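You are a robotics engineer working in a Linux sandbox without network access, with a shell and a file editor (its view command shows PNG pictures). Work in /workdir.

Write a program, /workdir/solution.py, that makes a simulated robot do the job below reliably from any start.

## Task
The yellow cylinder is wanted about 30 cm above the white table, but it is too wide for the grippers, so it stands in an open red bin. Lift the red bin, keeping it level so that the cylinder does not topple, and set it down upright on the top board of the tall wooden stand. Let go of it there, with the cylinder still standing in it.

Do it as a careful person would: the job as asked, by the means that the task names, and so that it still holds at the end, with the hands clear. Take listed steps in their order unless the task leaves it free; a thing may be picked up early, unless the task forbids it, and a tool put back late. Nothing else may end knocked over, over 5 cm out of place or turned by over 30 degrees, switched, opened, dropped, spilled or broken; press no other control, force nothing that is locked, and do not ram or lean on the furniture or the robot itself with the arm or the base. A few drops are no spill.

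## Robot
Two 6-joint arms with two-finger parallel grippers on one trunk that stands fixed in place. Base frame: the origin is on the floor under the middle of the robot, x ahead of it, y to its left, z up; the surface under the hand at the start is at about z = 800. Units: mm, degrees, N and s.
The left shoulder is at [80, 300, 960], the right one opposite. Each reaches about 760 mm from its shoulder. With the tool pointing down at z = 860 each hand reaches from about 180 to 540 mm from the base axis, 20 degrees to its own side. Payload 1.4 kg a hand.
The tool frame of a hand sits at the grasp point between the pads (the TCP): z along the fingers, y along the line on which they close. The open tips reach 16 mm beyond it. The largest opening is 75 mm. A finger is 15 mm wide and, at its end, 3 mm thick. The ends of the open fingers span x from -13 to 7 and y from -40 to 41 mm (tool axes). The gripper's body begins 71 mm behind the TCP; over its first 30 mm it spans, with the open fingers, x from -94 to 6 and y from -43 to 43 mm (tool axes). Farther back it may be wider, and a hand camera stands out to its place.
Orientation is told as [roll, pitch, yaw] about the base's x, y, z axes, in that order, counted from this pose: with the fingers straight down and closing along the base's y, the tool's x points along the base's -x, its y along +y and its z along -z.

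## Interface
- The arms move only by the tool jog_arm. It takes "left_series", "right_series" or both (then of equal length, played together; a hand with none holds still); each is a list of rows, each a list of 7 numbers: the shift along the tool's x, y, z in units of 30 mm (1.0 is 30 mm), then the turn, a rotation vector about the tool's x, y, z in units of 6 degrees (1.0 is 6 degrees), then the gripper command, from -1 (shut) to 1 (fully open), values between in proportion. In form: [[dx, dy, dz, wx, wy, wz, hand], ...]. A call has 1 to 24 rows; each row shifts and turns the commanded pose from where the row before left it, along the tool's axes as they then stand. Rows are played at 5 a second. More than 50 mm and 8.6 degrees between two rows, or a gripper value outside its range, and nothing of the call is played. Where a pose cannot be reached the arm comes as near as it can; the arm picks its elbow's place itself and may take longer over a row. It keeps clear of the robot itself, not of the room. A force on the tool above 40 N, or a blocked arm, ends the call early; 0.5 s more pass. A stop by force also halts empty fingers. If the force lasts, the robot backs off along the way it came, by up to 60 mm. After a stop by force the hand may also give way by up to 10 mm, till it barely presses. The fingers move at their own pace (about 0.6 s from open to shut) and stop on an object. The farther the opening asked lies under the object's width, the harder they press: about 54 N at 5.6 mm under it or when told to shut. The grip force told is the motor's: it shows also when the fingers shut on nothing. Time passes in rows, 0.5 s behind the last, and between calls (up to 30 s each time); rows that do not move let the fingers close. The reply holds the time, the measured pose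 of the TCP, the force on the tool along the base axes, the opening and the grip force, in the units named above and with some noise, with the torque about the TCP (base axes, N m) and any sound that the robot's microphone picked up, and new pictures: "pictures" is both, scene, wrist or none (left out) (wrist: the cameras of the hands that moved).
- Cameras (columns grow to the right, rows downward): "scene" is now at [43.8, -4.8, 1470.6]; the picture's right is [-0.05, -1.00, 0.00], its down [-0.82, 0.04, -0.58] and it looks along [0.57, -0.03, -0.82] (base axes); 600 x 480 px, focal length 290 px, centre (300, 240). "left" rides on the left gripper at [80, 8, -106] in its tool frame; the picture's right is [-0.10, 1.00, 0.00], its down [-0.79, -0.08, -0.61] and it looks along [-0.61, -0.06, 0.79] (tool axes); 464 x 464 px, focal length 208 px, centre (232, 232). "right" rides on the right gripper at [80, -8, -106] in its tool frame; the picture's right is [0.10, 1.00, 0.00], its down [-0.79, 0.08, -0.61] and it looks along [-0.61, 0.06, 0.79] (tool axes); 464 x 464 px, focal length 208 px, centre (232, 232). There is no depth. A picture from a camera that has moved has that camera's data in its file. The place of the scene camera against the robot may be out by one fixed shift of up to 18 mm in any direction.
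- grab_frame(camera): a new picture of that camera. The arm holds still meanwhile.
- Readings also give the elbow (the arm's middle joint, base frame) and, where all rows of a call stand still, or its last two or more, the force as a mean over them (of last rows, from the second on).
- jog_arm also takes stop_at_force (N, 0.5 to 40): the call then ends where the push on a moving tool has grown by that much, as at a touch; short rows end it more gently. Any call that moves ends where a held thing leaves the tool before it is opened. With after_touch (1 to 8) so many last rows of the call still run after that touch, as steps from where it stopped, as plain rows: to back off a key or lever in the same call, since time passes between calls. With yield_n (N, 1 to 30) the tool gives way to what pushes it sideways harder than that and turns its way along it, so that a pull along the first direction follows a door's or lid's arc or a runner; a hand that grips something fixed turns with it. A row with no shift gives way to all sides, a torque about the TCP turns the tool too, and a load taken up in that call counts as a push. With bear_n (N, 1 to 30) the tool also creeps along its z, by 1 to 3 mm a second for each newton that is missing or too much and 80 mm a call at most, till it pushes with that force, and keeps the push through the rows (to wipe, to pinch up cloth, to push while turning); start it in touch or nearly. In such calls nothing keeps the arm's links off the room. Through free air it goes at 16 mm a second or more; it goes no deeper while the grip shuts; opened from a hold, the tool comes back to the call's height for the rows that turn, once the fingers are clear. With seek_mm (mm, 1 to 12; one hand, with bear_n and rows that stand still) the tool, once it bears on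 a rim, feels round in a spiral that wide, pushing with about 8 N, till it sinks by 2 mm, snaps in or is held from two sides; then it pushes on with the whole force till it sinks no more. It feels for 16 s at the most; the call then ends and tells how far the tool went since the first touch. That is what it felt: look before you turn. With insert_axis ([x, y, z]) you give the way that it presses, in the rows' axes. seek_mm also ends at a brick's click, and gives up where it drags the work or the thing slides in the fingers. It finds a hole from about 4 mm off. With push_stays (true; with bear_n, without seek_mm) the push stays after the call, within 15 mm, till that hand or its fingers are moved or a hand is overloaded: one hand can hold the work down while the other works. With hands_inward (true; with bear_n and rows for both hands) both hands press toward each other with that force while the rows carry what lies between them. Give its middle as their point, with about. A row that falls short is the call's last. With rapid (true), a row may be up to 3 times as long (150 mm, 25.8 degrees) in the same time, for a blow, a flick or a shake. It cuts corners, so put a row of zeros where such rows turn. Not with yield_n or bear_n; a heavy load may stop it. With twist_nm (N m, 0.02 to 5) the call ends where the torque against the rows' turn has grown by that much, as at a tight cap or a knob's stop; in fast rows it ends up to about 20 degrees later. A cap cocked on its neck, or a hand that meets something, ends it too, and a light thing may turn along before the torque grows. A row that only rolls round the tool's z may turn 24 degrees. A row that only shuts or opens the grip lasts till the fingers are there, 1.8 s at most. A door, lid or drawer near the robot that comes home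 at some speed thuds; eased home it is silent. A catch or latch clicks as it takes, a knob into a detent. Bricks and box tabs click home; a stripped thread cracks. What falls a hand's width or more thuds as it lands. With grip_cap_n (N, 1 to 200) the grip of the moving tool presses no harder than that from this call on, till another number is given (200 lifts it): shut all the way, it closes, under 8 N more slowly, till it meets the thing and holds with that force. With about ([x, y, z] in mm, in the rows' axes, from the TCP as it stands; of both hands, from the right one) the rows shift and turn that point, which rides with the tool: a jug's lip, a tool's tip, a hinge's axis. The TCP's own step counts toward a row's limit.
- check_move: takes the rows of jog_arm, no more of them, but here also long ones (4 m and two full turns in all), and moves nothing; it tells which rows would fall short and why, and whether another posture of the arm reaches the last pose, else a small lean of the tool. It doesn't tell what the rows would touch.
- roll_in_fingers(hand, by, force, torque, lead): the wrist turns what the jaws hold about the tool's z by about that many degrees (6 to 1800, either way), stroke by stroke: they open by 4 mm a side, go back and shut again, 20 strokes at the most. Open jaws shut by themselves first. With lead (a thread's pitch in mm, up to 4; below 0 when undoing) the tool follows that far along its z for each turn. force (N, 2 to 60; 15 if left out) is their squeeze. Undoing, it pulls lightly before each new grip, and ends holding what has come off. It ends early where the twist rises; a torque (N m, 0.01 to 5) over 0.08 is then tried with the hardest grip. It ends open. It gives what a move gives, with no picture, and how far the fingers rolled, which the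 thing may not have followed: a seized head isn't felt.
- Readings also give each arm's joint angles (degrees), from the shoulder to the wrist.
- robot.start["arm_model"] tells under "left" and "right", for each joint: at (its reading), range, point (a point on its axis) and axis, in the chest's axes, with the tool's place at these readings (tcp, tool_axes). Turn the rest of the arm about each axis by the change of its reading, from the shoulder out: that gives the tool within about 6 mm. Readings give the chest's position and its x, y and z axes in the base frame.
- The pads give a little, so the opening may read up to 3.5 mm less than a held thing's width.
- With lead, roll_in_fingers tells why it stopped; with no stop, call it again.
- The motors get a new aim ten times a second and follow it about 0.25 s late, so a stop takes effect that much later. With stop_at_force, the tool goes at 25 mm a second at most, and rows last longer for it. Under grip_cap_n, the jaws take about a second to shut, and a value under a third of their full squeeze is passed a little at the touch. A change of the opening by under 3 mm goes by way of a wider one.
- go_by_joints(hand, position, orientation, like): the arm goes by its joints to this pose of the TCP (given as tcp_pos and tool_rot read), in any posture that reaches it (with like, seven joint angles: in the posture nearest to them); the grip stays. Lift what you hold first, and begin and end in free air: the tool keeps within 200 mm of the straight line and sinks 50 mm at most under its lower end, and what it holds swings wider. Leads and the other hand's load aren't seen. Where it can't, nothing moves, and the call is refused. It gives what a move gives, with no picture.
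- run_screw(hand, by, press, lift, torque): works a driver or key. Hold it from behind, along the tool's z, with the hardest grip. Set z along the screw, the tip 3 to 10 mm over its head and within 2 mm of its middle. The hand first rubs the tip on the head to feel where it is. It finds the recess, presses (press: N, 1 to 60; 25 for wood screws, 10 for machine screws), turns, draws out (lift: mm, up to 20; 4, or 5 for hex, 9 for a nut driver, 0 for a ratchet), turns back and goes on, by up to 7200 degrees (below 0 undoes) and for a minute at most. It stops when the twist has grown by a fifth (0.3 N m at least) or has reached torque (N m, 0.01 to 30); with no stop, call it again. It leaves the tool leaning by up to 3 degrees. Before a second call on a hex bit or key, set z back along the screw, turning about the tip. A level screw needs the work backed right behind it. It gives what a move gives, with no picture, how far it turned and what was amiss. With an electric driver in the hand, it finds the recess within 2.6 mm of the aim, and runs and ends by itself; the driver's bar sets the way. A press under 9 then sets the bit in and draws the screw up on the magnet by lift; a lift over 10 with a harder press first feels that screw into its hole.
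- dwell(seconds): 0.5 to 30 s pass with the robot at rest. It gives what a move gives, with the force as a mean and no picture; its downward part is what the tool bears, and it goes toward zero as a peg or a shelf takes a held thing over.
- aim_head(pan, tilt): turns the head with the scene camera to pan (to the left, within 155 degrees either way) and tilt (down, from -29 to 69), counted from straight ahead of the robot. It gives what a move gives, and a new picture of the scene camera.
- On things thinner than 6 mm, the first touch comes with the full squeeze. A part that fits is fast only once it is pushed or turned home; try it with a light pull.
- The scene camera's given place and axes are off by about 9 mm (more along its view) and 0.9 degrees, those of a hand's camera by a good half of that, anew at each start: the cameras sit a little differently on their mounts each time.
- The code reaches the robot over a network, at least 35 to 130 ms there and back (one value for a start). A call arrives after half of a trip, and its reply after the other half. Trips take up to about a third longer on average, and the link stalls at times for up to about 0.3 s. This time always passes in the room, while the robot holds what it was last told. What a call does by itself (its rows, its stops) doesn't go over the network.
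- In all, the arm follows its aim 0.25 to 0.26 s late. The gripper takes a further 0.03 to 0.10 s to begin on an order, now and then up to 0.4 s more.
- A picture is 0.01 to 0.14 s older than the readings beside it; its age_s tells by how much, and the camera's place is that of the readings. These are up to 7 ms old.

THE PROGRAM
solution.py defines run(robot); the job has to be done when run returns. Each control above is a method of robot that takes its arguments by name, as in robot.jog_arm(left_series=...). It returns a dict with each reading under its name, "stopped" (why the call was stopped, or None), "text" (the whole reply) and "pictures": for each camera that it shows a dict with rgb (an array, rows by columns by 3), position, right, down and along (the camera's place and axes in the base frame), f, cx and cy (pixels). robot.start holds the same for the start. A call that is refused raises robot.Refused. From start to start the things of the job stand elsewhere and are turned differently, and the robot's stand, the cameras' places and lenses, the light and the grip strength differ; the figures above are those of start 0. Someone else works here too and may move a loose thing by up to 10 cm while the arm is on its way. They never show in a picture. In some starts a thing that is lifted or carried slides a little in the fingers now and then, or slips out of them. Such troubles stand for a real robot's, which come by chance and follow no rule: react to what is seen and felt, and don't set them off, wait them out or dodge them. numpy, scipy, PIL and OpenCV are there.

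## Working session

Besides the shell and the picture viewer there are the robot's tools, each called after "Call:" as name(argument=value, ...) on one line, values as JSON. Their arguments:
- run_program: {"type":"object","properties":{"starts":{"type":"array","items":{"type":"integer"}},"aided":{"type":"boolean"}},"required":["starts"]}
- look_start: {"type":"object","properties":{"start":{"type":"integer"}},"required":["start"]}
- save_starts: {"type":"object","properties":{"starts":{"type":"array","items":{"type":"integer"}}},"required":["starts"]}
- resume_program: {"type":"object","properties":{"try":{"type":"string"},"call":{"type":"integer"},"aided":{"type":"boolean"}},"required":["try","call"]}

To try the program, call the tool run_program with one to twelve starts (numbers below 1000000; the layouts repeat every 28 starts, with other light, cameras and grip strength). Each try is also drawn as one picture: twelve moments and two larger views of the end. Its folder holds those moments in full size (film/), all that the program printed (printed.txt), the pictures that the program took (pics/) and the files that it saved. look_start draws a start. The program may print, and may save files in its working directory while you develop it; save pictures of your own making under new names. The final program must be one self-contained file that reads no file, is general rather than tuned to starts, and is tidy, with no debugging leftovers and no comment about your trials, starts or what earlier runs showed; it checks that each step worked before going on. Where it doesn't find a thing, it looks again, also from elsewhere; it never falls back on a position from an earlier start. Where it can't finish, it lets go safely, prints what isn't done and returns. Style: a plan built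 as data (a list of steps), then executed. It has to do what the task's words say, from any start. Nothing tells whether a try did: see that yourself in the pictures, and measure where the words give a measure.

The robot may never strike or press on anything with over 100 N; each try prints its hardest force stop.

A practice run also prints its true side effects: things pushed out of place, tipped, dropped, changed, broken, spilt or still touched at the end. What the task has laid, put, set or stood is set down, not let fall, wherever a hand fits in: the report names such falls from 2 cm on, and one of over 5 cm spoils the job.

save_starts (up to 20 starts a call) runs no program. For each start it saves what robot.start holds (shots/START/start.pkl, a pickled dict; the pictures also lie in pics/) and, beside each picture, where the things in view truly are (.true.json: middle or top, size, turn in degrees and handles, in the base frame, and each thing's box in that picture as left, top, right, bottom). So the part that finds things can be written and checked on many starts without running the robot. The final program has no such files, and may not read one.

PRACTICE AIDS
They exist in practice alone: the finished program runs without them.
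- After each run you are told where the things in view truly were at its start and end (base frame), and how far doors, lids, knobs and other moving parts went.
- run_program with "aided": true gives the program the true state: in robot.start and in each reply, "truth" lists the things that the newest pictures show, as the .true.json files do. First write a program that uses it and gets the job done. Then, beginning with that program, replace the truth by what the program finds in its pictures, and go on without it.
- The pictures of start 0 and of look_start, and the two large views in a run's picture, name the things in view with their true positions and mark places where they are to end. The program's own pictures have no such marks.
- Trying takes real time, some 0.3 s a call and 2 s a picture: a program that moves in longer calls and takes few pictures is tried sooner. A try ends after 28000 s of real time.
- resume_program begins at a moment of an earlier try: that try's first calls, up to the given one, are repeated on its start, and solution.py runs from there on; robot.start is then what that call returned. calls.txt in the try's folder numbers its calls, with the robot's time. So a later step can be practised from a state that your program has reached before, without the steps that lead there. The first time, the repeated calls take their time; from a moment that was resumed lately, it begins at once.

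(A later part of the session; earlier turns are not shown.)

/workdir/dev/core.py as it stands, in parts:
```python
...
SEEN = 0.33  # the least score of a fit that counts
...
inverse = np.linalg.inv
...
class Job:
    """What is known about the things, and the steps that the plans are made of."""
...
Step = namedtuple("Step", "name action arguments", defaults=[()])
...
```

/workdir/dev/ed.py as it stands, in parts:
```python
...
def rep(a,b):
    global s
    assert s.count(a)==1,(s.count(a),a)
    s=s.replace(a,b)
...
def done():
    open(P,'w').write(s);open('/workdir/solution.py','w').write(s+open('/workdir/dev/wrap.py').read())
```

```bash
cd /workdir; wc dev/core.py dev/wrap.py; cat dev/ed.py; sed -n 1,420p dev/core.py
```

```text
  933  5603 45659 dev/core.py
   55   191  3161 dev/wrap.py
  988  5794 48820 total
P='/workdir/dev/core.py'
s=open(P).read()
def rep(a,b):
    global s
    assert s.count(a)==1,(s.count(a),a)
    s=s.replace(a,b)
def span(a,b,new):
    global s
    assert s.count(a)==1,(s.count(a),a)
    i=s.index(a);j=s.index(b,i) if b else len(s)
    s=s[:i]+new+s[j:]
def done():
    open(P,'w').write(s);open('/workdir/solution.py','w').write(s+open('/workdir/dev/wrap.py').read())
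"""Lift the red bin by a side wall, keep it level, and set it on the top board of the stand.

Units are mm and degrees. A pose is a 4 x 4 matrix in the base frame. The frames of the bin and
of the stand sit under their middles; the bin's x runs from its low front wall to its back wall.
"""
import re
from collections import namedtuple
from itertools import product

import cv2
import numpy as np
from scipy.spatial.transform import Rotation

TABLE_Z = 800.0
STAND_HEIGHT = 300.0
CLUTTER_Z = TABLE_Z + 145  # hands travel above whatever else stands on the table
UP = np.array([0.0, 0.0, 1.0])
SIDES = ("left", "right")
AJAR, SHUT = 0.15, -1.0
HOVER, CARRY_HEIGHT = 30.0, 50.0  # of the bin over its place
SEEN = 0.33  # the least score of a fit that counts
MOVED_AT_MOST = 160.0
HOLDING_SHARE = 0.87  # of the bin's weight; at rest the joints' friction bears the remainder
ATTEMPTS = 6


class StepFailed(Exception):
    """A step's check shows that it did not do its part."""


# ---------------------------------------------------------------- poses

def pose(position=(0, 0, 0), turn=(0, 0, 0)):
    matrix = np.eye(4)
    matrix[:3, :3] = Rotation.from_rotvec(turn, degrees=True).as_matrix()
    matrix[:3, 3] = position
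    return matrix


FINGERS_DOWN = pose(turn=(0, 180, 0))
inverse = np.linalg.inv


def length(vectors):
    return np.linalg.norm(vectors, axis=-1)


def place(frame, points):
    """Points of a frame (or of a stack of frames) in the outer frame."""
    return points @ np.swapaxes(frame[..., :3, :3], -1, -2) + frame[..., None, :3, 3]


def rotvec(matrix):
    return Rotation.from_matrix(matrix[:3, :3]).as_rotvec(degrees=True)


def nudged(frame, change):
    """The frame shifted by change[:3] and turned on the spot by change[3:], in base axes."""
    result = pose(frame[:3, 3] + change[:3], change[3:])
    result[:3, :3] = result[:3, :3] @ frame[:3, :3]
    return result


def change(first, second):
    """The nudge that takes the first frame to the second."""
    return np.r_[second[:3, 3] - first[:3, 3], rotvec(second[:3, :3] @ first[:3, :3].T)]


def raised(frame, height):
    return pose(height * UP) @ frame


def tilt_of(frame):
    return np.degrees(np.arccos(np.clip(frame[2, 2], -1, 1)))


def spot_of(frame):
    """x, y, z and yaw."""
    return np.r_[frame[:3, 3], np.degrees(np.arctan2(frame[1, 0], frame[0, 0]))]


def level(spots):
    """Level frames at the given x, y, z and yaw."""
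    spots = np.asarray(spots, float)
    frames = np.tile(np.eye(4), spots.shape[:-1] + (1, 1))
    yaw = np.radians(spots[..., 3])
    frames[..., 0, 0] = frames[..., 1, 1] = np.cos(yaw)
    frames[..., 1, 0], frames[..., 0, 1] = np.sin(yaw), -np.sin(yaw)
    frames[..., :3, 3] = spots[..., :3]
    return frames


def resting(frame):
    """The frame set level at the height of the table or of the stand's board, whichever is nearer."""
    x, y, z, yaw = spot_of(frame)
    return level([x, y, TABLE_Z + STAND_HEIGHT * (z > TABLE_Z + STAND_HEIGHT / 2), yaw])


# ---------------------------------------------------------------- shapes

class Shape:
    """A thing of one colour, made of boxes (low corner, high corner), with points on its edges.

    contrast mixes a pixel's colour into the values that tell the thing from its surroundings.
    covers are boxes of other colours that go with the thing.
    """

    def __init__(self, colour, contrast, boxes, loops, covers):
        self.colour = colour
        self.contrast = np.array(contrast, float)
        self.boxes, self.covers = np.array(boxes, float), np.array(covers, float)
        points, directions = [], []
        for loop in loops:
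            corners = np.array(loop, float)
            ends = np.roll(corners, -1, axis=0) if len(corners) > 2 else corners[1:]
            for start, end in zip(corners, ends):
                span = length(end - start)
                rounding = np.clip(0.06 * span, 2.5, 9)
                for distance in np.arange(rounding, span - rounding, 1.0):
                    points.append(start + (end - start) * distance / span)
                    directions.append((end - start) / span)
        self.points, self.directions = np.array(points), np.array(directions)


def rectangle(x, y, z):
    return [(-x, y, z), (x, y, z), (x, -y, z), (-x, -y, z)]


def bin_shape():
    x, y, rim, wall, sill, post = 117.3, 75.0, 125.0, 3.0, 68.7, 62.7
    boxes = [[(-x, y - wall, 0), (x, y, rim)], [(-x, -y, 0), (x, wall - y, rim)],
             [(x - wall, -y, 0), (x, y, rim)], [(-x, -y, 0), (wall - x, y, sill)],
             [(-x, post, 0), (wall - x, y, rim)], [(-x, -y, 0), (wall - x, -post, rim)],
             [(-x, -y, 0), (x, y, wall)]]
    notch = [(-x, -post, rim), (-x, -post, sill), (-x, post, sill), (-x, post, rim)]
    label = [(-122.4, -53.1, 36.2), (-122.4, 53.1, 36.2), (-122.4, 53.1, 60.6), (-122.4, -53.1, 60.6)]
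    uprights = list(zip(rectangle(x, y, 0), rectangle(x, y, rim)))
    inner_rims = [[(-x, side, rim), (x, side, rim)] for side in (y - wall, wall - y)]
    loops = [rectangle(x, y, 0), rectangle(x, y, rim) + notch, label] + uprights + inner_rims
    cylinder = [[(-a, -b, wall), (a, b, 196)] for a, b in ((40, 16), (30, 30), (16, 40))]
    return Shape("red", np.eye(3), boxes, loops, [(label[0], label[2])] + cylinder)


def stand_shape():
    boards = [(75, STAND_HEIGHT - 11, STAND_HEIGHT), (100, 0, 14)]
    boxes = [[(-half, -half, low), (half, half, high)] for half, low, high in boards]
    loops = [rectangle(half, half, z) for half, *heights in boards for z in heights]
    return Shape("wood", [[1], [0], [-1]], boxes, loops, [[(-18, -18, 14), (18, 18, 285)]])


BIN, STAND = bin_shape(), stand_shape()
BIN_BULK = [[(-120, -77, 0), (118, 77, 125)], [(-50, -50, 0), (50, 50, 196)]]
STAND_BULK = [[(-85, -85, 283), (85, 85, 300)], [(-22, -22, 0), (22, 22, 290)],
              [(-100, -100, 0), (100, 100, 16)]]
BIN_SPHERES = np.array([(x, y, 60, 72) for x, y in product((-75, 0, 75), (-35, 35))] + [(0, 0, 165, 55)], float)
BIN_HULL = np.array([(x, y, z) for x, y, z in product((-117, -58, 0, 58, 117), (-75, 0, 75), (0, 62, 125))
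                     if abs(x) == 117 or y], float)


# ---------------------------------------------------------------- seeing

def sample(image, pixels, mode=cv2.INTER_NEAREST):
    pixels = np.clip(pixels, -1e4, 1e4).astype(np.float32)
    return cv2.remap(image, pixels[..., 0], pixels[..., 1], mode, borderMode=cv2.BORDER_REPLICATE)


class View:
    """One picture with its camera."""

    def __init__(self, picture):
        self.eye = np.array(picture["position"], float)
        self.axes = np.array([picture["right"], picture["down"], picture["along"]], float)
        self.focal = picture["f"]
        self.centre = np.array([picture["cx"], picture["cy"]]) - 0.5
        self.screens = []
        rgb = np.asarray(picture["rgb"], np.float32)
        self.size = np.array(rgb.shape[1::-1])
        high, low = rgb.max(2), rgb.min(2)
        greys = rgb[(high > 70) & (high < 245) & (low > 0.72 * high)]
        if len(greys) > 500:
            rgb = rgb / np.median(greys / greys.mean(1, keepdims=True), axis=0)
        self.rgb = rgb
        hue, sat, val = cv2.split(cv2.cvtColor(cv2.GaussianBlur(rgb, (0, 0), 0.7), cv2.COLOR_RGB2HSV))
        masks = {"red": ((hue < 19) | (hue > 335)) & (sat > 0.32) & (sat * val > 14),
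                 "wood": (hue > 22) & (hue < 47) & (sat > 0.22) & (val > 35),
                 "yellow": (hue > 49) & (hue < 85) & (sat > 0.2) & (val > 55),
                 "other": (hue > 90) & (hue < 320) & (sat > 0.45) & (val > 45),
                 "dark": (val < 75) & (sat * val < 14)}
        self.masks = {name: mask.astype(np.uint8) for name, mask in masks.items()}

    def screen(self, centres, radii):
        """Expect nothing to show behind these spheres."""
        self.screens.append((centres, radii))

    def project(self, points):
        local = (points - self.eye) @ self.axes.T
        return self.centre + self.focal * local[..., :2] / np.maximum(local[..., 2:], 1.0)

    def rays(self, pixels):
        flat = (pixels - self.centre) / self.focal
        return flat @ self.axes[:2] + self.axes[2]

    def at_height(self, pixel, z):
        ray = self.rays(pixel)
        return self.eye + ray * (z - self.eye[2]) / min(ray[2], -1e-3)

    def shows(self, points):
        """Which points lie in the picture and behind no screen."""
        pixels, sight = self.project(points), points - self.eye
        shown = (sight @ self.axes[2] > 10) & ((pixels > 3) & (pixels < self.size - 4)).all(1)
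        for centres, radii in self.screens:
            share = np.clip(sight @ (centres - self.eye).T / length(sight)[:, None] ** 2, 0, 1)
            shown &= (length(self.eye + share[..., None] * sight[:, None] - centres) > radii).all(1)
        return shown

    def covered(self, shape, frame, pixels):
        """Which pixels would have the shape's colour if it stood at this pose."""
        eye = (self.eye - frame[:3, 3]) @ frame[:3, :3]
        slowness = 1 / ((self.rays(pixels.reshape(-1, 2)) @ frame[:3, :3]).T + 1e-12)

        def depth(boxes):
            a, b = ((boxes[:, end] - eye)[..., None] * slowness for end in (0, 1))
            enter, leave = np.minimum(a, b).max(1), np.maximum(a, b).min(1)
            return np.where((enter <= leave) & (leave > 0), enter, np.inf).min(0)

        return (depth(shape.boxes) < depth(shape.covers)).reshape(pixels.shape[:-1])

    def outline(self, shape, frame):
        """Evenly spaced points of the shape's outline, with their pixels and outward normals."""
        pixels = self.project(place(frame, shape.points))
        along = self.project(place(frame, shape.points + shape.directions)) - pixels
        keep = np.flatnonzero(np.diff(np.cumsum(length(along)) // 2.5, prepend=0))
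        keep = keep[self.shows(place(frame, shape.points[keep]))]
        points, pixels = shape.points[keep], pixels[keep]
        normals = along[keep, ::-1] * [1, -1] / length(along[keep])[:, None]
        sides = self.covered(shape, frame, pixels[:, None] + normals[:, None] * [[-0.2], [0.2]])
        outward = sides[:, 0].astype(int) - sides[:, 1]
        keep = outward != 0
        return points[keep], pixels[keep], (normals * outward[:, None])[keep]

    def edges(self, shape, pixels, normals, reach):
        """The nearest ends of the shape's colour along the normals, and which were found."""
        def across(offsets):
            return pixels[:, None] + normals[:, None] * offsets[..., None]

        steps = np.arange(-reach, reach + 1.0)
        inside = sample(self.masks[shape.colour], across(steps[None])) > 0
        distance = np.where(inside[:, :-1] & ~inside[:, 1:], np.abs(steps[:-1] + 0.5), np.inf)
        offset = steps[distance.argmin(1), None] + 0.5
        profile = sample(self.rgb, across(offset + np.arange(-2.5, 2.6, 0.5)), cv2.INTER_LINEAR)
        profile = (profile - profile[:, -1:]) @ shape.contrast
        share = (profile * profile[:, :1]).sum(2) / (length(profile[:, :1]) ** 2 + 1e-6)
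        offset = offset - 2.75 + 0.5 * np.clip(share, 0, 1).sum(1, keepdims=True)
        return pixels + normals * offset, np.isfinite(distance.min(1))

    def fit(self, shape, guess, spread, reach):
        """Pull the shape's outline onto the picture's edges; spread is the guess's uncertainty.

        Returns the pose and the share of the outline that lies on an edge there, less if little shows.
        """
        frame, stiffness = guess, np.array(spread, float) ** -2
        for window in np.round(np.geomspace(reach, 2.6, 10)):
            points, pixels, normals = self.outline(shape, frame)
            if len(points) < 8:
                return guess, 0.0
            edges, found = self.edges(shape, pixels, normals, window)

            def misses(trial):
                return ((self.project(place(trial, points)) - edges) * normals).sum(1)

            for _ in range(3):
                miss = misses(frame)
                slopes = np.array([misses(nudged(frame, 0.01 * axis)) - miss for axis in np.eye(6)]) / 0.01
                trust = found / (window / 1.5 * (1 + (3 * miss / window) ** 2)) ** 2
                pull = stiffness * change(frame, guess) - slopes @ (trust * miss)
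                frame = nudged(frame, np.linalg.solve((slopes * trust) @ slopes.T + np.diag(stiffness), pull))
        return frame, np.sum(found & (np.abs(misses(frame)) < 1.8)) / (len(points) + 10)

    def overlap(self, shape, frame):
        """How well the shape's area agrees with its colour in the picture, from 0 to 1."""
        pixels = np.dstack(np.meshgrid(*(np.arange(1.0, n, 4) for n in self.size)))
        drawn = self.covered(shape, frame, pixels)
        seen = (self.masks[shape.colour][1::4, 1::4] & cv2.dilate(drawn.astype(np.uint8), np.ones((7, 7)))) > 0
        missing = drawn & ~seen
        hidden = ~self.shows(self.eye + 2000 * self.rays(pixels[missing]))
        hidden |= sum(self.masks.values())[1::4, 1::4][missing] > 0
        return (drawn & seen).sum() / max(1, (drawn | seen).sum() - 0.8 * hidden.sum())

    def best_fit(self, shape, guesses, spread, reach):
        """The best pose from several guesses and its score from 0 to 1."""
        fits = sorted((self.fit(shape, guess, spread, reach) for guess in guesses), key=lambda fit: -fit[1])
        scored = [(frame, share * self.overlap(shape, frame)) for frame, share in fits[:5]]
        return max(scored, key=lambda fit: fit[1], default=(None, 0.0))

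    def blobs(self, colour, height, area):
        """Where patches of this colour lie within reach, taken to be at this height over the table."""
        mask = cv2.morphologyEx(self.masks[colour], cv2.MORPH_CLOSE, np.ones((5, 5)))
        stats = cv2.connectedComponentsWithStats(mask)[2][1:]
        points = [self.at_height(row[:2] + row[2:4] / 2, TABLE_Z + height) for row in stats if row[4] > area]
        return [point[:2] for point in points if 180 < point[0] < 900 and abs(point[1]) < 800]

    def search(self, shape, spots):
        """The shape's best pose and its score, from guesses of x, y, z and yaw."""
        return self.best_fit(shape, [level(spot) for spot in spots], (100, 100, 8, 0.7, 0.7, 40), 22)

    def find_bin(self, yaws):
        """The bin on the table or at the height of the board, heading near one of these yaws; or None."""
        frame, score = self.search(BIN, [(x, y, TABLE_Z + height, yaw) for height in (0, STAND_HEIGHT)
                                         for x, y in self.blobs("red", height + 65, 200) for yaw in yaws])
        return frame if score > SEEN else None

    def find_stand(self, last, within):
        """The stand, or None. A place up to within from its last one must fit clearly better than that."""
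        spots = [(x, y, TABLE_Z, yaw) for height in (STAND_HEIGHT, 10) for x, y in self.blobs("wood", height, 200)
                 for yaw in (-30, 0, 30) if last is None or length(last[:2, 3] - (x, y)) < within]
        frame, score = self.search(STAND, spots if last is None else spots + [spot_of(resting(last))])
        kept, kept_score = self.best_fit(STAND, [] if last is None else [last], (2, 2, 2, 0.2, 0.2, 1), 5)
        if score < 1.2 * kept_score + 0.1:
            frame, score = kept, kept_score
        return frame if score > SEEN else None

    def cylinder_stands(self, bin_pose):
        """Whether yellow is seen from the bin's rim up to near the height of the upright cylinder."""
        feet = np.array(list(product(range(-70, 71, 10), range(-30, 31, 10), [0])), float)
        towards = (self.eye - bin_pose[:3, 3]) @ bin_pose[:3, :3] * [1, 1, 0]
        towards /= length(towards)
        flank = np.array([40 * (np.cos(a) * towards + np.sin(a) * np.cross(UP, towards)) + z * UP
                          for a in np.linspace(-1, 1, 5) for z in np.linspace(100, 168, 8)])
        yellow = sample(self.masks["yellow"], self.project(place(bin_pose, feet[:, None] + flank)))
        return yellow.mean(1).max() > 0.85

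    def fingertip(self, tip, shank):
        """The pixel near the expected tip that looks most like a dark wedge's point, and its score."""
        at, behind = self.project(np.array([tip, shank]))
        inward = (behind - at) / length(behind - at)
        grid = np.dstack(np.meshgrid(*[np.arange(-40, 40.1, 0.5)] * 2))
        patch = np.log(sample(self.rgb.max(2), at + grid, cv2.INTER_LINEAR) + 10)
        window = grid[56:-56, 56:-56]
        along, aside = window @ inward, np.abs(window @ (inward[::-1] * [1, -1]))
        depth = np.float32(np.minimum(along, 2 + 0.38 * along - aside))
        scores = cv2.matchTemplate(patch, -np.tanh(depth), cv2.TM_CCOEFF_NORMED, mask=np.float32(np.abs(depth) < 4))
        best = np.unravel_index(np.nan_to_num(scores, posinf=0).argmax(), scores.shape)
        return at + grid[24:-24, 24:-24][best], scores[best]


# ---------------------------------------------------------------- arm model

SHOULDER_OFFSET, UPPER_ARM, FOREARM, WRIST_LINK, ELBOW_CRANK = 20.0, 264.0, 252.2, 74.0, 13.76
WRIST_IN_TOOL = np.array([-44.3, 0.0, -166.0])
JOINT_LOW = np.array([-145, -88, ELBOW_CRANK, -88, -88, -118])
JOINT_HIGH = np.array([145, 118, 175, 88, 88, 118])
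JOINT_SAG = np.array([0, 4.4, 3.5, 26.0, 26.0, 23.0]) / 1000  # degrees per mm of the bin's lever
HAND_SPHERES = np.array([(-44, 0, -122, 38), (80, 0, -112, 22), (40, 0, -108, 14)]
                        + [(x, sign * y, z, radius) for sign in (1, -1) for x, y, z, radius in
                           ((-72, 28, -82, 28), (-18, 28, -82, 28), (-25, 34, -38, 24), (-3, 30, 2, 14))], float)
ARM_RADII = np.r_[[48.0] * 8, 36.0, HAND_SPHERES[:, 3]]


class Chain:
    """Kinematics of one arm. Joints: swivel, shoulder, elbow, wrist pitch, wrist yaw, roll."""

    def __init__(self, base):
        self.base = base

    def forward(self, joints):
        """The tool's pose, and a point and the axis of each joint."""
        swivel, shoulder, elbow, pitch, yaw, roll = np.moveaxis(np.radians(joints)[..., None], -2, 0)
        out = np.cos(swivel) * [1, 0, 0] + np.sin(swivel) * [0, 1, 0]
        across = np.cross(UP, out)

        def leaning(angle):
            return out * np.sin(angle) + UP * np.cos(angle)

        link = leaning(shoulder + elbow + pitch)
        at_shoulder = self.base + SHOULDER_OFFSET * out
        at_elbow = at_shoulder + UPPER_ARM * leaning(shoulder)
        at_pitch = at_elbow + FOREARM * leaning(shoulder + elbow - np.radians(ELBOW_CRANK))
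        at_wrist = at_pitch + WRIST_LINK * link
        hinge = np.cross(link, across)
        z = link * np.cos(yaw) + across * np.sin(yaw)
        x = -hinge * np.cos(roll) + np.cross(hinge, z) * np.sin(roll)
        tool = np.tile(np.eye(4), z.shape[:-1] + (1, 1))
        tool[..., :3, :3] = np.stack([x, np.cross(z, x), z], -1)
        tool[..., :3, 3] = at_wrist - tool[..., :3, :3] @ WRIST_IN_TOOL
        points = np.stack(np.broadcast_arrays(self.base, at_shoulder, at_elbow, at_pitch, at_wrist, at_wrist), -2)
        axes = np.stack(np.broadcast_arrays(UP, across, across, across, hinge, z), -2)
        return tool, points, axes

    def solve(self, tool):
        """The joints for a pose of the tool. Out of reach, the elbow comes out past its range."""
        wrist = tool[..., :3, 3] + tool[..., :3, :3] @ WRIST_IN_TOOL - self.base
        x, z = tool[..., :3, 0], tool[..., :3, 2]
        swivel = np.arctan2(wrist[..., 1], wrist[..., 0])
        out = np.stack([np.cos(swivel), np.sin(swivel), 0 * swivel], -1)
        across = np.cross(UP, out)
        lean = np.arctan2((z * out).sum(-1), z[..., 2]) % (2 * np.pi)
        radius = length(wrist[..., :2]) - SHOULDER_OFFSET - WRIST_LINK * np.sin(lean)
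        height = wrist[..., 2] - WRIST_LINK * np.cos(lean)
        cosine = (radius ** 2 + height ** 2 - UPPER_ARM ** 2 - FOREARM ** 2) / (2 * UPPER_ARM * FOREARM)
        bend = np.arccos(np.clip(cosine, -1, 1)) - np.maximum(cosine - 1, 0)
        shoulder = np.arctan2(radius, height) - np.arctan2(FOREARM * np.sin(bend), UPPER_ARM + FOREARM * np.cos(bend))
        elbow = bend + np.radians(ELBOW_CRANK)
        unrolled = out * np.cos(lean)[..., None] - UP * np.sin(lean)[..., None]
        roll = np.arctan2((np.cross(unrolled, x) * z).sum(-1), (unrolled * x).sum(-1))
        yaw = np.arcsin(np.clip((z * across).sum(-1), -1, 1))
        return np.degrees(np.stack([swivel, shoulder, elbow, lean - shoulder - elbow, yaw, roll], -1))

    def spheres(self, joints):
        """Centres of the spheres of ARM_RADII that enclose the arm."""
        tool, points, axes = self.forward(joints)
        shoulder, elbow, pitch, wrist = (points[..., i, :] for i in (1, 2, 3, 4))
        links = [(shoulder + elbow) / 2] + [elbow + (pitch - elbow) * t for t in np.linspace(0, 1, 6)]
        links += [wrist, wrist + 40 * axes[..., 4, :]]
        return np.concatenate([np.stack(links, -2), place(tool, HAND_SPHERES[:, :3])], -2)

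    def lift_for(self, tool, weight_at):
        """The nudge of the command that makes up for the joints' give under the bin's weight."""
        _, points, axes = self.forward(self.solve(tool))
        turns = axes * (JOINT_SAG * np.cross(axes, weight_at - points)[:, 2])[:, None]
        return np.r_[np.cross(np.radians(turns), tool[:3, 3] - points).sum(0), turns.sum(0)]
```

```bash
cd /workdir; sed -n 420,820p dev/core.py
```

```text
        return np.r_[np.cross(np.radians(turns), tool[:3, 3] - points).sum(0), turns.sum(0)]


def joint_room(joints):
    """Degrees from the nearest end of any joint's range."""
    return np.minimum(joints - JOINT_LOW, JOINT_HIGH - joints).min(-1)


# ---------------------------------------------------------------- path planning

TRUNK = [(np.eye(4), [[(-120, -400, 820), (168, 400, 858)], [(-30, -30, 850), (30, 30, 1550)]])]
ROOM = [(np.eye(4), [[(190, -1500, 0), (1500, 1500, TABLE_Z)], [(-900, -1500, 0), (1500, -590, 2000)]])]


def clearance(centres, radii, obstacles):
    """Each sphere's distance from the nearest of the obstacles (pose, boxes)."""
    nearest = np.inf
    for frame, boxes in obstacles:
        local = (centres - frame[:3, 3]) @ frame[:3, :3]
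        for low, high in np.array(boxes, float):
            outside = np.abs(local - (low + high) / 2) - (high - low) / 2
            nearest = np.minimum(nearest, length(np.maximum(outside, 0)) + np.minimum(outside.max(-1), 0))
    return nearest - radii


def shortfall(value, wanted):
    return (np.maximum(wanted - value, 0) / wanted) ** 2


def best_path(start, goal, spread, cost):
    """The cheapest chain of straight legs over three free waypoints, as closely spaced points."""
    blend = np.array([np.interp(np.linspace(0, 4, 33), range(5), row) for row in np.eye(5)]).T
    random = np.random.default_rng(0)
    best = mean = np.linspace(start, goal, 5)
    scatter = np.outer([0, 1, 1, 1, 0], spread)
    for _ in range(24):
        trials = np.concatenate([[best], mean + scatter * random.standard_normal((99, 5, len(start)))])
        elite = trials[np.argsort(cost(blend @ trials))[:12]]
        scatter = 0.5 * scatter + 0.5 * np.sqrt(((elite - mean) ** 2).mean(0))
        best, mean = elite[0], elite.mean(0)
    return blend @ best


def travel_cost(centres, penalty):
    """The way that the spheres go along each path, counted dearer where they have a penalty."""
    steps = length(np.diff(centres, axis=-3))
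    return (steps * (1 + penalty[..., 1:, :] + penalty[..., :-1, :])).sum(-2).mean(-1)


def require_clear(room):
    """A path may be tight only where its ends are."""
    if room.min() < min(room[0].min(), room[-1].min(), 10) - 8:
        raise StepFailed("there is no clear way")


# ---------------------------------------------------------------- the robot

class Arm:
    """One arm with its commanded pose. rig.reading is always the robot's latest reply."""

    def __init__(self, rig, side):
        self.rig, self.side = rig, side
        swivel, shoulder = rig.reading["arm_model"][side]["point"][:2]
        self.chain = Chain(np.r_[swivel[:2], shoulder[2]] + rig.reading["chest position"])
        self.aim = self.tool
        self.fingers = 1.0
        self.camera_error = self.fingertip_error(View(rig.reading["pictures"][side]))

    @property
    def tool(self):
        turn = Rotation.from_euler("xyz", self.rig.reading[self.side + "_tool_rot"], degrees=True)
        return pose(self.rig.reading[self.side + "_tcp_pos"], turn.as_rotvec(degrees=True)) @ FINGERS_DOWN

    @property
    def opening(self):
        return self.rig.reading[self.side + "_finger_gap"]

    def spheres(self):
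        return self.chain.spheres(self.chain.solve(self.tool))

    def fingertip_error(self, view):
        """How far from their known place the hand's camera puts the open fingertips, in tool axes."""
        tool, half = self.tool, self.opening / 2 + 1.5
        fingers = np.array([[(3.5, sign * half, 17), (-4.5, sign * (half + 3), -8)] for sign in (1, -1)])
        pixels, scores = zip(*(view.fingertip(*place(tool, finger)) for finger in fingers))
        tips, rays = place(tool, fingers[:, 0]), view.rays(np.array(pixels))
        depths = np.linalg.lstsq(rays.T * [1, -1], tips[0] - tips[1], rcond=None)[0]
        error = (view.eye + rays * depths[:, None] - tips).mean(0) @ tool[:3, :3]
        return error if min(scores) > 0.6 and length(error) < 22 else np.zeros(3)

    def rows(self, poses, pace):
        """Rows that lead from the first pose through the others at pace mm a row, easing in and out."""
        legs = [change(a, b) for a, b in zip(poses, poses[1:])]
        marks = np.cumsum([0] + [max(length(leg[:3]), 5 * length(leg[3:]), 1e-6) for leg in legs])
        count = int(np.ceil(marks[-1] / pace)) + 2
        speeds = np.minimum(np.minimum(np.arange(count), np.arange(count)[::-1]) + 1, 3)
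        rows, last = [], poses[0]
        for at in np.interp(np.cumsum(speeds) / speeds.sum() * marks[-1], marks, range(len(marks))):
            index = min(int(at), len(legs) - 1)
            now = nudged(poses[index], (at - index) * legs[index])
            step = inverse(last) @ now
            rows.append(np.r_[step[:3, 3] / 30, rotvec(step) / 6, self.fingers].tolist())
            last = now
        return rows

    def play(self, rows):
        """Play the rows as far as the arm reaches, keeping track of the commanded pose."""
        for first in range(0, len(rows), 24):
            batch = rows[first:first + 24]
            reply = self.rig.reading = self.rig.robot.jog_arm(**{self.side + "_series": batch})
            if reply["stopped"]:
                self.aim = self.tool
                raise StepFailed(f"the {self.side} arm {reply['stopped']}")
            fell_short = re.search(r"out of reach[^:]*: row (?:\d+, )*(\d+)", reply["text"])
            for row in np.array(batch[:int(fell_short[1]) - 1] if fell_short else batch):
                self.aim = self.aim @ pose(30 * row[:3], 6 * row[3:6])
            if fell_short:
                return

    def move(self, poses, pace, slack=None):
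        """Lead the command through the poses and then, if it is given, straight on to slack."""
        rows = self.rows([self.aim, *poses], pace)
        self.play(rows if slack is None else rows + self.rows([poses[-1], slack], 30))

    def set_fingers(self, command):
        ramp = np.r_[np.linspace(self.fingers, command, 7)[1:], [command] * 3]
        self.fingers = command
        self.play([[0.0] * 6 + [float(value)] for value in ramp])

    def travel(self, goal, obstacles):
        """Take the empty hand to a pose, round the obstacles and over the things on the table."""
        def cost(joints):
            centres = self.chain.spheres(joints)
            low = shortfall(centres[..., 2] - ARM_RADII - CLUTTER_Z, 20) * (centres[..., 0] > 230)
            return travel_cost(centres, 300 * shortfall(clearance(centres, ARM_RADII, obstacles), 45) + 2 * low)

        path = best_path(self.chain.solve(self.tool), self.chain.solve(goal), [14] * 6,
                         lambda joints: cost(joints) + 100 * shortfall(joint_room(joints), 6).sum(-1))
        require_clear(clearance(self.chain.spheres(path), ARM_RADII, obstacles))
        self.aim = self.tool
        self.move(self.chain.forward(path[1:])[0], 30)
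        if length(change(self.tool, goal)[:3]) > 40:
            raise StepFailed(f"the {self.side} hand does not get there")


class Rig:
    """The robot's arms and cameras."""

    def __init__(self, robot):
        self.robot, self.reading = robot, robot.start
        self.arms = {side: Arm(self, side) for side in SIDES}

    def scene(self, reply=None):
        view = View((reply or self.robot.grab_frame(camera="scene"))["pictures"]["scene"])
        for arm in self.arms.values():
            view.screen(arm.spheres(), ARM_RADII)
        return view

    def turn_head(self, pan, tilt):
        self.reading = self.robot.aim_head(pan=float(pan), tilt=float(min(tilt, 65)))
        return self.scene(self.reading)

    def face(self, points):
        """Turn the head to the middle of the points."""
        sights = np.array(points) - self.robot.start["pictures"]["scene"]["position"]
        x, y, z = (sights / length(sights)[:, None]).mean(0)
        return self.turn_head(np.degrees(np.arctan2(y, x)), np.degrees(np.arctan2(-z, np.hypot(x, y))))

    def wrist(self, arm):
        """A view of the hand's camera, in the tool's frame."""
        view = View(self.robot.grab_frame(camera=arm.side)["pictures"][arm.side])
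        turn, position = arm.tool[:3, :3], arm.tool[:3, 3]
        view.eye, view.axes = (view.eye - position) @ turn - arm.camera_error, view.axes @ turn
        return view


# ---------------------------------------------------------------- grips

Grip = namedtuple("Grip", "cost side wall before hold after turn")


def by_wall(wall, x, z, pitch):
    """The tool in the bin's frame: in line with a side wall, leaning from upright towards the bin's back."""
    return pose((x, 73 * wall, z), (0, -pitch, 0)) @ FINGERS_DOWN


def slid(hold, droop, drop):
    """The hold of shut fingers after the bin has tipped back by an angle and sunk by a length."""
    wall, pitch = np.sign(hold[1, 3]), np.degrees(np.arctan2(hold[0, 2], -hold[2, 2]))
    flat = nudged(by_wall(wall, hold[0, 3], hold[2, 3] + drop, pitch), np.r_[np.zeros(5), 3 * wall])
    pivot = pose((-112, 0, 105))
    return pivot @ pose(turn=(0, -droop, 0)) @ inverse(pivot) @ flat


def best_grip(arms, source, target, obstacles, doubts):
    """The hand, hold and turn of the bin that leave most room on the way from source to target.

    doubts are added costs, by hand and wall.
    """
    turns = np.arange(-45, 46, 5.0)
    ends = level([np.r_[target, spot_of(source)[3] + turn] for turn in turns])
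    grips = []
    for side, wall, pitch in product(SIDES, (1, -1), range(47, 84, 3)):
        height = max(93, 1.7 * pitch - 30)  # a flat hand grips higher, to keep its camera off the table
        hold, chain = by_wall(wall, -71, height, pitch), arms[side].chain
        before, after = by_wall(wall, -160, 165, pitch), by_wall(wall, -165, 140, max(pitch, 72))
        way_in = [source @ nudged(before, share * change(before, hold)) for share in (0, 0.6, 0.8, 1)]
        tools = np.broadcast_arrays(*way_in, ends @ hold, raised(ends @ hold, CARRY_HEIGHT), ends @ after)
        joints = chain.solve(np.stack(tools))
        room = joint_room(joints).min(0)
        bend = joints[..., 2].min(0) - ELBOW_CRANK
        space = clearance(chain.spheres(joints), ARM_RADII, obstacles).min((0, 2))
        cost = (12 * shortfall(room, 20) + 20 * shortfall(bend, 50) + 12 * shortfall(space + 15, 45)
                + ((pitch - 56) / 14) ** 2 + (turns / 22) ** 2 + doubts[side, wall])
        grips += [Grip(cost[i], side, wall, before, hold, after, turns[i])
                  for i in np.flatnonzero((room > 4) & (bend > 20) & (space > -15))]
    return min(grips, key=lambda grip: grip.cost, default=None)


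# ---------------------------------------------------------------- the job

HEAD_SWEEP = [(0, 50), (30, 48), (-30, 48), (0, 30)]
SLIDES = [(0, 0), (7, 0), (15, 0), (3, 12), (3, 24), (14, 14)]
PARK_JOINTS = {"left": (60, -25, 115, 75, 0, 0), "right": (-25, -25, 115, 75, 0, 0)}


class Job:
    """What is known about the things, and the steps that the plans are made of."""

    def __init__(self, robot):
        self.rig = Rig(robot)
        self.bin = self.stand = None  # poses as the scene camera sees them
        self.others = []  # other things on the table, as obstacles
        self.arm = self.grip = None
        # a hand's camera looks along the outside of the wall on its own side, and measures best there
        self.doubts = {("left", 1): 0, ("left", -1): 3, ("right", 1): 3, ("right", -1): 0}
        self.origin = None  # where the bin stood when the grip was chosen
        self.hold = None  # the tool in the bin's frame, while the hand is at the bin
        self.load = 0.0  # the share of the bin's weight that the arm bears
        self.misreading = np.zeros(6)  # from where the readings put the held bin to where it is seen

    def obstacles(self, with_bin=True):
        things = [(resting(self.stand), STAND_BULK)] + self.others
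        return TRUNK + ROOM + things + [(self.bin, BIN_BULK)] * with_bin

    def board(self):
        return place(self.stand, STAND_HEIGHT * UP[None])[0]

    def on_board(self):
        return level(np.r_[self.board(), spot_of(self.origin)[3] + self.grip.turn])

    def at_origin(self):
        return self.origin

    def holding(self):
        return self.arm is not None and self.arm.fingers == SHUT and 1 < self.arm.opening < 16

    def bin_is_placed(self):
        return length(self.bin[:3, 3] - self.board()) < 40 and tilt_of(self.bin) < 6

    # -- looking

    def note(self, view, afresh=False):
        """Take the things' places from a view, like their last ones unless afresh; False if it lacks one."""
        bin_pose = view.find_bin(range(0, 360, 30) if afresh else spot_of(self.bin)[3] + np.array([-30, 0, 30]))
        stand = view.find_stand(self.stand, np.inf if afresh else MOVED_AT_MOST)
        self.bin = self.bin if bin_pose is None else bin_pose
        self.stand = self.stand if stand is None else stand
        self.others = [(level([x, y, TABLE_Z, 0]), [[(-35, -35, 0), (35, 35, CLUTTER_Z - TABLE_Z)]])
                       for x, y in view.blobs("other", 60, 40)] or self.others
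        return bin_pose is not None and stand is not None

    def see_hold(self, guesses, spread):
        """Measure the hold with the hand's camera, from guesses of it; False if the bin isn't seen."""
        frame, score = self.rig.wrist(self.arm).best_fit(BIN, inverse(guesses), spread, 40)
        self.hold = inverse(frame) if score > 0.4 else guesses[0]
        return score > 0.4

    def watch_load(self, tilt_spread=1.3):
        """Check that the bin is still held, and measure how it hangs and where the stand is."""
        if not self.holding():
            raise StepFailed("the bin is not in the fingers")
        self.see_hold([slid(self.hold, *slide) for slide in SLIDES], (8, 8, 8, 1.2, 4, 1.2))
        view = self.rig.scene()
        read = self.arm.tool @ inverse(self.hold)
        self.bin = nudged(read, self.misreading)
        guesses = [raised(self.bin, height) for height in (0, 20, -20)]
        seen, score = view.best_fit(BIN, guesses, (15, 15, 15, tilt_spread, tilt_spread, 3), 16)
        if score > SEEN:
            self.bin, self.misreading = seen, change(read, seen)
        view.screen(place(self.bin, BIN_SPHERES[:, :3]), BIN_SPHERES[:, 3])
        stand = view.find_stand(self.stand, MOVED_AT_MOST)
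        if stand is not None and length(change(self.stand, stand)[:2]) > 18:
            self.stand = stand

    # -- moving the hand at the bin

    def shift_hold(self, wanted, pace):
        self.arm.move([self.arm.aim @ inverse(self.hold) @ wanted], pace)

    def align(self, wanted, within):
        """Bring the open hand to a pose in the bin's frame, guided by its camera."""
        for _ in range(4):
            error = change(self.hold, wanted)
            if length(error[:3]) < within and length(error[3:]) < within / 2:
                return
            self.shift_hold(wanted, 12)
            if not self.see_hold([wanted], (10, 10, 10, 3, 3, 3)) or length(change(self.hold, wanted)[:3]) > 30:
                raise StepFailed("the hand's camera does not show the bin where it was")
        if length(change(self.hold, wanted)[:3]) > 2.5 * within:
            raise StepFailed("the hand does not come into line with the bin's wall")

    def send(self, bin_poses, loads, pace):
        """Lead the held bin through the poses; loads are the shares of its weight that the arm bears."""
        def command(bin_pose, load):
            tool = bin_pose @ self.hold
            return nudged(tool, load * self.arm.chain.lift_for(tool, bin_pose[:3, 3]))

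        offset = change(command(self.bin, self.load), self.arm.aim)
        commands = [nudged(command(*pair), offset) for pair in zip(bin_poses, loads)]
        self.load, at_rest = max(loads), HOLDING_SHARE * loads[-1]
        self.arm.move(commands, pace, slack=nudged(command(bin_poses[-1], at_rest), offset))
        self.load = at_rest
        self.watch_load()

    def hover(self, destination, within):
        """Correct the held bin until it is seen level and a little above its destination."""
        def miss():
            return length(change(self.bin, raised(destination(self), HOVER))[:3])

        for _ in range(4):
            if (miss() < within and tilt_of(self.bin) < 2) or miss() > 60:
                break
            self.send([raised(destination(self), HOVER)], [1], 8)
        return miss() < 2.5 * within and tilt_of(self.bin) < 6

    def carry_stages(self, goal):
        """Level poses of the bin that lead round the obstacles to the goal, in short stretches."""
        obstacles, chain = self.obstacles(with_bin=False), self.arm.chain
        radii = np.r_[ARM_RADII, np.zeros(len(BIN_HULL))]

        def bodies(spots):
            joints = chain.solve(level(spots) @ self.hold)
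            return joints, np.concatenate([chain.spheres(joints), place(level(spots), BIN_HULL)], -2)

        def cost(spots):
            joints, centres = bodies(spots)
            strain = shortfall(joint_room(joints), 15) + shortfall(joints[..., 2] - ELBOW_CRANK, 40)
            tightness = shortfall(clearance(centres, radii, obstacles), 45)
            return travel_cost(centres, 300 * tightness) + 300 * strain.sum(-1)

        path = best_path(spot_of(self.bin), spot_of(goal), (50, 50, 70, 6), cost)
        require_clear(clearance(bodies(path)[1], radii, obstacles))
        way = np.cumsum(length(np.diff(path[:, :3], axis=0)))
        stages = np.ceil(way / way[-1] * np.ceil(way[-1] / 130) - 1e-9)
        return [level(path[1:][stages == stage]) for stage in np.unique(stages)]

    # -- steps

    def survey(self):
        found = self.note(self.rig.scene(self.rig.robot.start if self.bin is None else None), afresh=True)
        if not found and not any(self.note(self.rig.turn_head(*angles), afresh=True) for angles in HEAD_SWEEP):
            raise StepFailed("the bin and the stand are not both seen")
        self.note(self.rig.face([self.bin[:3, 3], self.board() + 100 * UP]), afresh=True)

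    def choose_grip(self):
        grip = best_grip(self.rig.arms, resting(self.bin), self.board(), self.obstacles(with_bin=False), self.doubts)
        if grip is None:
            raise StepFailed("no hand reaches both the bin and the stand")
        self.grip, self.arm, self.origin = grip, self.rig.arms[grip.side], level(spot_of(self.bin))

    def doubt_grip(self):
        self.doubts[self.grip.side, self.grip.wall] += 2.5

    def park(self, arm):
        goal = arm.chain.forward(np.array(PARK_JOINTS[arm.side], float))[0]
        if length(change(arm.tool, goal)[:3]) > 25:
            arm.travel(goal, self.obstacles())

    def park_free_hand(self):
        self.park(next(arm for arm in self.rig.arms.values() if arm is not self.arm))

    def approach(self):
        self.arm.fingers = AJAR
        self.arm.travel(resting(self.bin) @ self.grip.before, self.obstacles())
        self.note(self.rig.scene())
        moved = change(self.origin, self.bin)
        if length(moved[:2]) > 20 or abs(moved[5]) > 8:
            raise StepFailed("the bin has been moved")

    def straddle_wall(self):
        guess = inverse(resting(self.bin)) @ self.arm.tool
        shifts = [(0, 0, 0), (0, 25, 0), (0, -25, 0), (0, 0, 20), (0, 0, -20)]
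        if not self.see_hold([pose(shift) @ guess for shift in shifts], (25, 25, 25, 5, 5, 5)):
            raise StepFailed("the hand's camera does not show the bin")
        before, hold = self.grip.before, self.grip.hold
        self.align(before, 12)
        self.align(nudged(before, 0.35 * change(before, hold)), 6)
        self.align(hold, 3.5)

    def close_fingers(self):
```

```bash
cd /workdir; sed -n 820,1400p dev/core.py; cat dev/wrap.py
```

```text
    def close_fingers(self):
        self.arm.set_fingers(SHUT)
        self.load, self.misreading = 0.0, change(self.arm.tool @ inverse(self.hold), level(spot_of(self.bin)))
        self.watch_load(tilt_spread=0.3)

    def take_weight(self):
        start = level(spot_of(self.bin))
        self.send([start, raised(start, HOVER)], [1, 1], 8)

    def lift_off(self):
        self.take_weight()
        if not self.hover(Job.at_origin, 16):
            raise StepFailed("the bin does not come up level")

    def carry(self, destination):
        for _ in range(3):
            stand = self.stand
            for poses in self.carry_stages(raised(destination(self), CARRY_HEIGHT)):
                if self.hold[2, 3] > 110 and self.bin[2, 3] < destination(self)[2, 3] - 100:
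                    raise StepFailed("the bin has slid down to the fingertips")
                if self.stand is stand:
                    self.send(poses, [1] * len(poses), 16)
            if self.stand is stand and self.hover(destination, 9):
                return
        raise StepFailed("the bin does not come level over its place")

    def set_down(self, destination):
        self.send([destination(self)] * 2, [1, 0], 5)
        if tilt_of(self.bin) > 3:
            self.send([destination(self)], [0], 5)
        before = self.arm.tool
        self.arm.move([raised(before, -3)], 5)
        if before[2, 3] - self.arm.tool[2, 3] > 12:
            self.load = 1.0
            raise StepFailed("nothing takes the bin's weight")

    def check_seat(self):
        if not self.bin_is_placed():
            self.take_weight()
            raise StepFailed("the bin has not come down on the middle of the board")

    def let_go(self):
        self.arm.set_fingers(AJAR)
        if self.arm.opening < 25:
            raise StepFailed("the fingers do not open")
        self.shift_hold(self.grip.after if resting(self.bin)[2, 3] > TABLE_Z else self.grip.before, 10)
        self.hold = None

    def clear_away(self):
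        self.note(self.rig.scene())
        self.park(self.arm)

    def check_result(self):
        self.survey()
        if not self.bin_is_placed():
            raise StepFailed("the bin is not seen upright on the board")
        if not self.rig.scene().cylinder_stands(self.bin):
            raise StepFailed("the cylinder is not seen standing in the bin")


# ---------------------------------------------------------------- plans

Step = namedtuple("Step", "name action arguments", defaults=[()])
SURVEY = [Step("find the bin and the stand", Job.survey)]
PICK_UP = [Step("choose a hand and a grip", Job.choose_grip),
           Step("park the free hand", Job.park_free_hand),
           Step("bring the hand before the bin", Job.approach),
           Step("put the fingers astride the wall", Job.straddle_wall),
           Step("grip the wall", Job.close_fingers),
           Step("lift the bin and level it", Job.lift_off)]
DELIVER = [Step("carry the bin over the board", Job.carry, (Job.on_board,)),
           Step("set the bin on the board", Job.set_down, (Job.on_board,)),
           Step("check how it stands", Job.check_seat)]
PUT_BACK = [Step("see how the bin hangs", Job.watch_load),
            Step("carry the bin back", Job.carry, (Job.at_origin,)),
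            Step("set the bin where it stood", Job.set_down, (Job.at_origin,))]
LET_GO = [Step("let go and draw back", Job.let_go)]
CLEAR_AWAY = [Step("take the hand away", Job.clear_away)]
CHECK = [Step("check the result", Job.check_result)]


def work_plan(job):
    """The steps from what the survey has shown to the finished job."""
    return CHECK if job.bin_is_placed() else PICK_UP + DELIVER + LET_GO + CLEAR_AWAY + CHECK


def retreat_plan(job):
    """The steps that leave the bin standing and the hand clear of it, from wherever a plan broke off."""
    parts = [(PUT_BACK, job.holding() and job.load > 0), (LET_GO, job.hold is not None),
             (CLEAR_AWAY, job.arm is not None)]
    return [step for steps, needed in parts if needed for step in steps]


def execute(job, plan):
    """Take the steps in turn; False as soon as one fails."""
    for step in plan:
        try:
            step.action(job, *step.arguments)
        except (StepFailed, job.rig.robot.Refused) as trouble:
            print(f"Could not {step.name}: {trouble}.")
            return False
    return True


def run(robot):
    job = Job(robot)
    for _ in range(ATTEMPTS):
        if execute(job, retreat_plan(job) + SURVEY) and execute(job, work_plan(job)):
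            print("Done: the bin stands on the top board with the cylinder upright in it.")
            return
    for _ in range(ATTEMPTS):
        if execute(job, retreat_plan(job)):
            break
    print("Not done: the bin is not known to stand on the top board with the cylinder upright in it.")


# ===== development logging =====
import pickle as _pk, time as _tm
np.set_printoptions(precision=1,suppress=True,linewidth=220)
def _show(T): return None if T is None else np.r_[T[:3,3],Rotation.from_matrix(T[:3,:3]).as_euler('yxz',degrees=True)[[1,0,2]]]
_LOG=[];_TXT=[]
import builtins as _b
def print(*a):
    t=' '.join(str(x) for x in a);_TXT.append(t)
    if not t.startswith((' ','==')): _b.print(t)
class _Spy:
    def __init__(s,r): s._r=r; s.start=r.start; s.Refused=r.Refused; s.truth=None; s.n=0
    def __getattr__(s,n):
        def f(**k):
            r=getattr(s._r,n)(**k); s.n+=1
            for x in r.get('truth',[]) if n=='grab_frame' else []:
                if x['name']=='parts bin': s.truth=[(y['name'][:5],y['centre'],y['yaw']+90,y['tilt'],y['foot_top_z']) for y in r['truth'] if y['name'] in('parts bin','yellow cylinder')]
            if n=='jog_arm':
                extra={a:b for a,b in r.items() if not a.startswith(('left_','right_','chest','head','pictures','text','time_s','truth','right joints','left joints')) and b}
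                if extra: print('   EXTRA call',s.n,r['time_s'],extra)
                if r['stopped']: print('   TEXT',r['text'].replace('\n',' | '))
            return r
        return f
def _wrap(cls,name,after):
    old=getattr(cls,name)
    def new(s,*a,**k):
        out=old(s,*a,**k); after(s,out,*a,**k); return out
    setattr(cls,name,new)
def _mv(s,o,*a,**k):
    r=s.rig.reading
    print('   mv #%d t'%s.rig.robot.n,r['time_s'],s.side,'aim',_show(s.aim@FINGERS_DOWN),'err',change(s.aim,s.tool),'F',r[s.side+'_contact_force'],'gap',s.opening,r[s.side+'_grip_force'],'q',s.chain.solve(s.aim).round())
_wrap(Arm,'move',_mv);_wrap(Arm,'set_fingers',_mv)
_wrap(View,'best_fit',lambda s,o,shape,*a:print('     fit','scene' if s.screens else 'wrist',shape.colour,_show(o[0]),'%.2f'%o[1]))
_wrap(Job,'see_hold',lambda s,o,*a:print('   hold',o,_show(s.hold@FINGERS_DOWN)))
def _wl(s,o,*a,**k):
    print('   LOAD bin',_show(s.bin),'misread',s.misreading,'TRUE',s.rig.robot.truth)
    _LOG.append(dict(step=_STEP[0],side=s.arm.side,base=s.arm.chain.base,aim=s.arm.aim,tool=s.arm.tool,hold=s.hold,bin=s.bin,stand=s.stand,load=s.load,truth=s.rig.robot.truth,t=s.rig.reading['time_s'],grip=s.rig.reading[s.arm.side+'_grip_force']))
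_wrap(Job,'watch_load',_wl)
_STEP=[None]
def _named(st):
    def f(job,*a):
        _STEP[0]=st.name
        print('==',st.name,'t',job.rig.reading['time_s'],'cpu %.1f'%_tm.process_time()); out=st.action(job,*a)
        if st.action is Job.choose_grip: print('GRIP',job.grip.side,_show(job.grip.hold@FINGERS_DOWN)[[1,4]],job.grip.turn,'%.1f'%job.grip.cost)
        return out
    return st._replace(action=f)
_execute=execute
def execute(job,plan): return _execute(job,[_named(s) for s in plan])
_run=run
def run(robot):
    try: _run(_Spy(robot))
    finally:
        if _LOG: print('tilts',[int(round(tilt_of(l['bin']))) for l in _LOG],'pitch',[int(round(-_show(l['hold']@FINGERS_DOWN)[4])) for l in _LOG],'gz',[int(round(l['hold'][2,3])) for l in _LOG],'grip',_LOG[0]['grip'])
        _pk.dump(_LOG,open('log.pkl','wb')); open('log.txt','w').write('\n'.join(_TXT)+'\n')
```

```bash
cd /workdir/dev; python - <<'E'
from ed import *
rep('''PUT_BACK = [Step("see how the bin hangs", Job.watch_load),
''','''PUT_BACK = [Step("count the failure against this grip", Job.doubt_grip),
            Step("see how the bin hangs", Job.watch_load),
''')
rep('''        self.hold = inverse(frame) if score > 0.4 else guesses[0]
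        return score > 0.4
''','''        self.hold = inverse(frame) if score > SEEN else guesses[0]
        return score > SEEN
''')
done()
E
cd ..; python -c "import solution"
```

```text
(no output)
```

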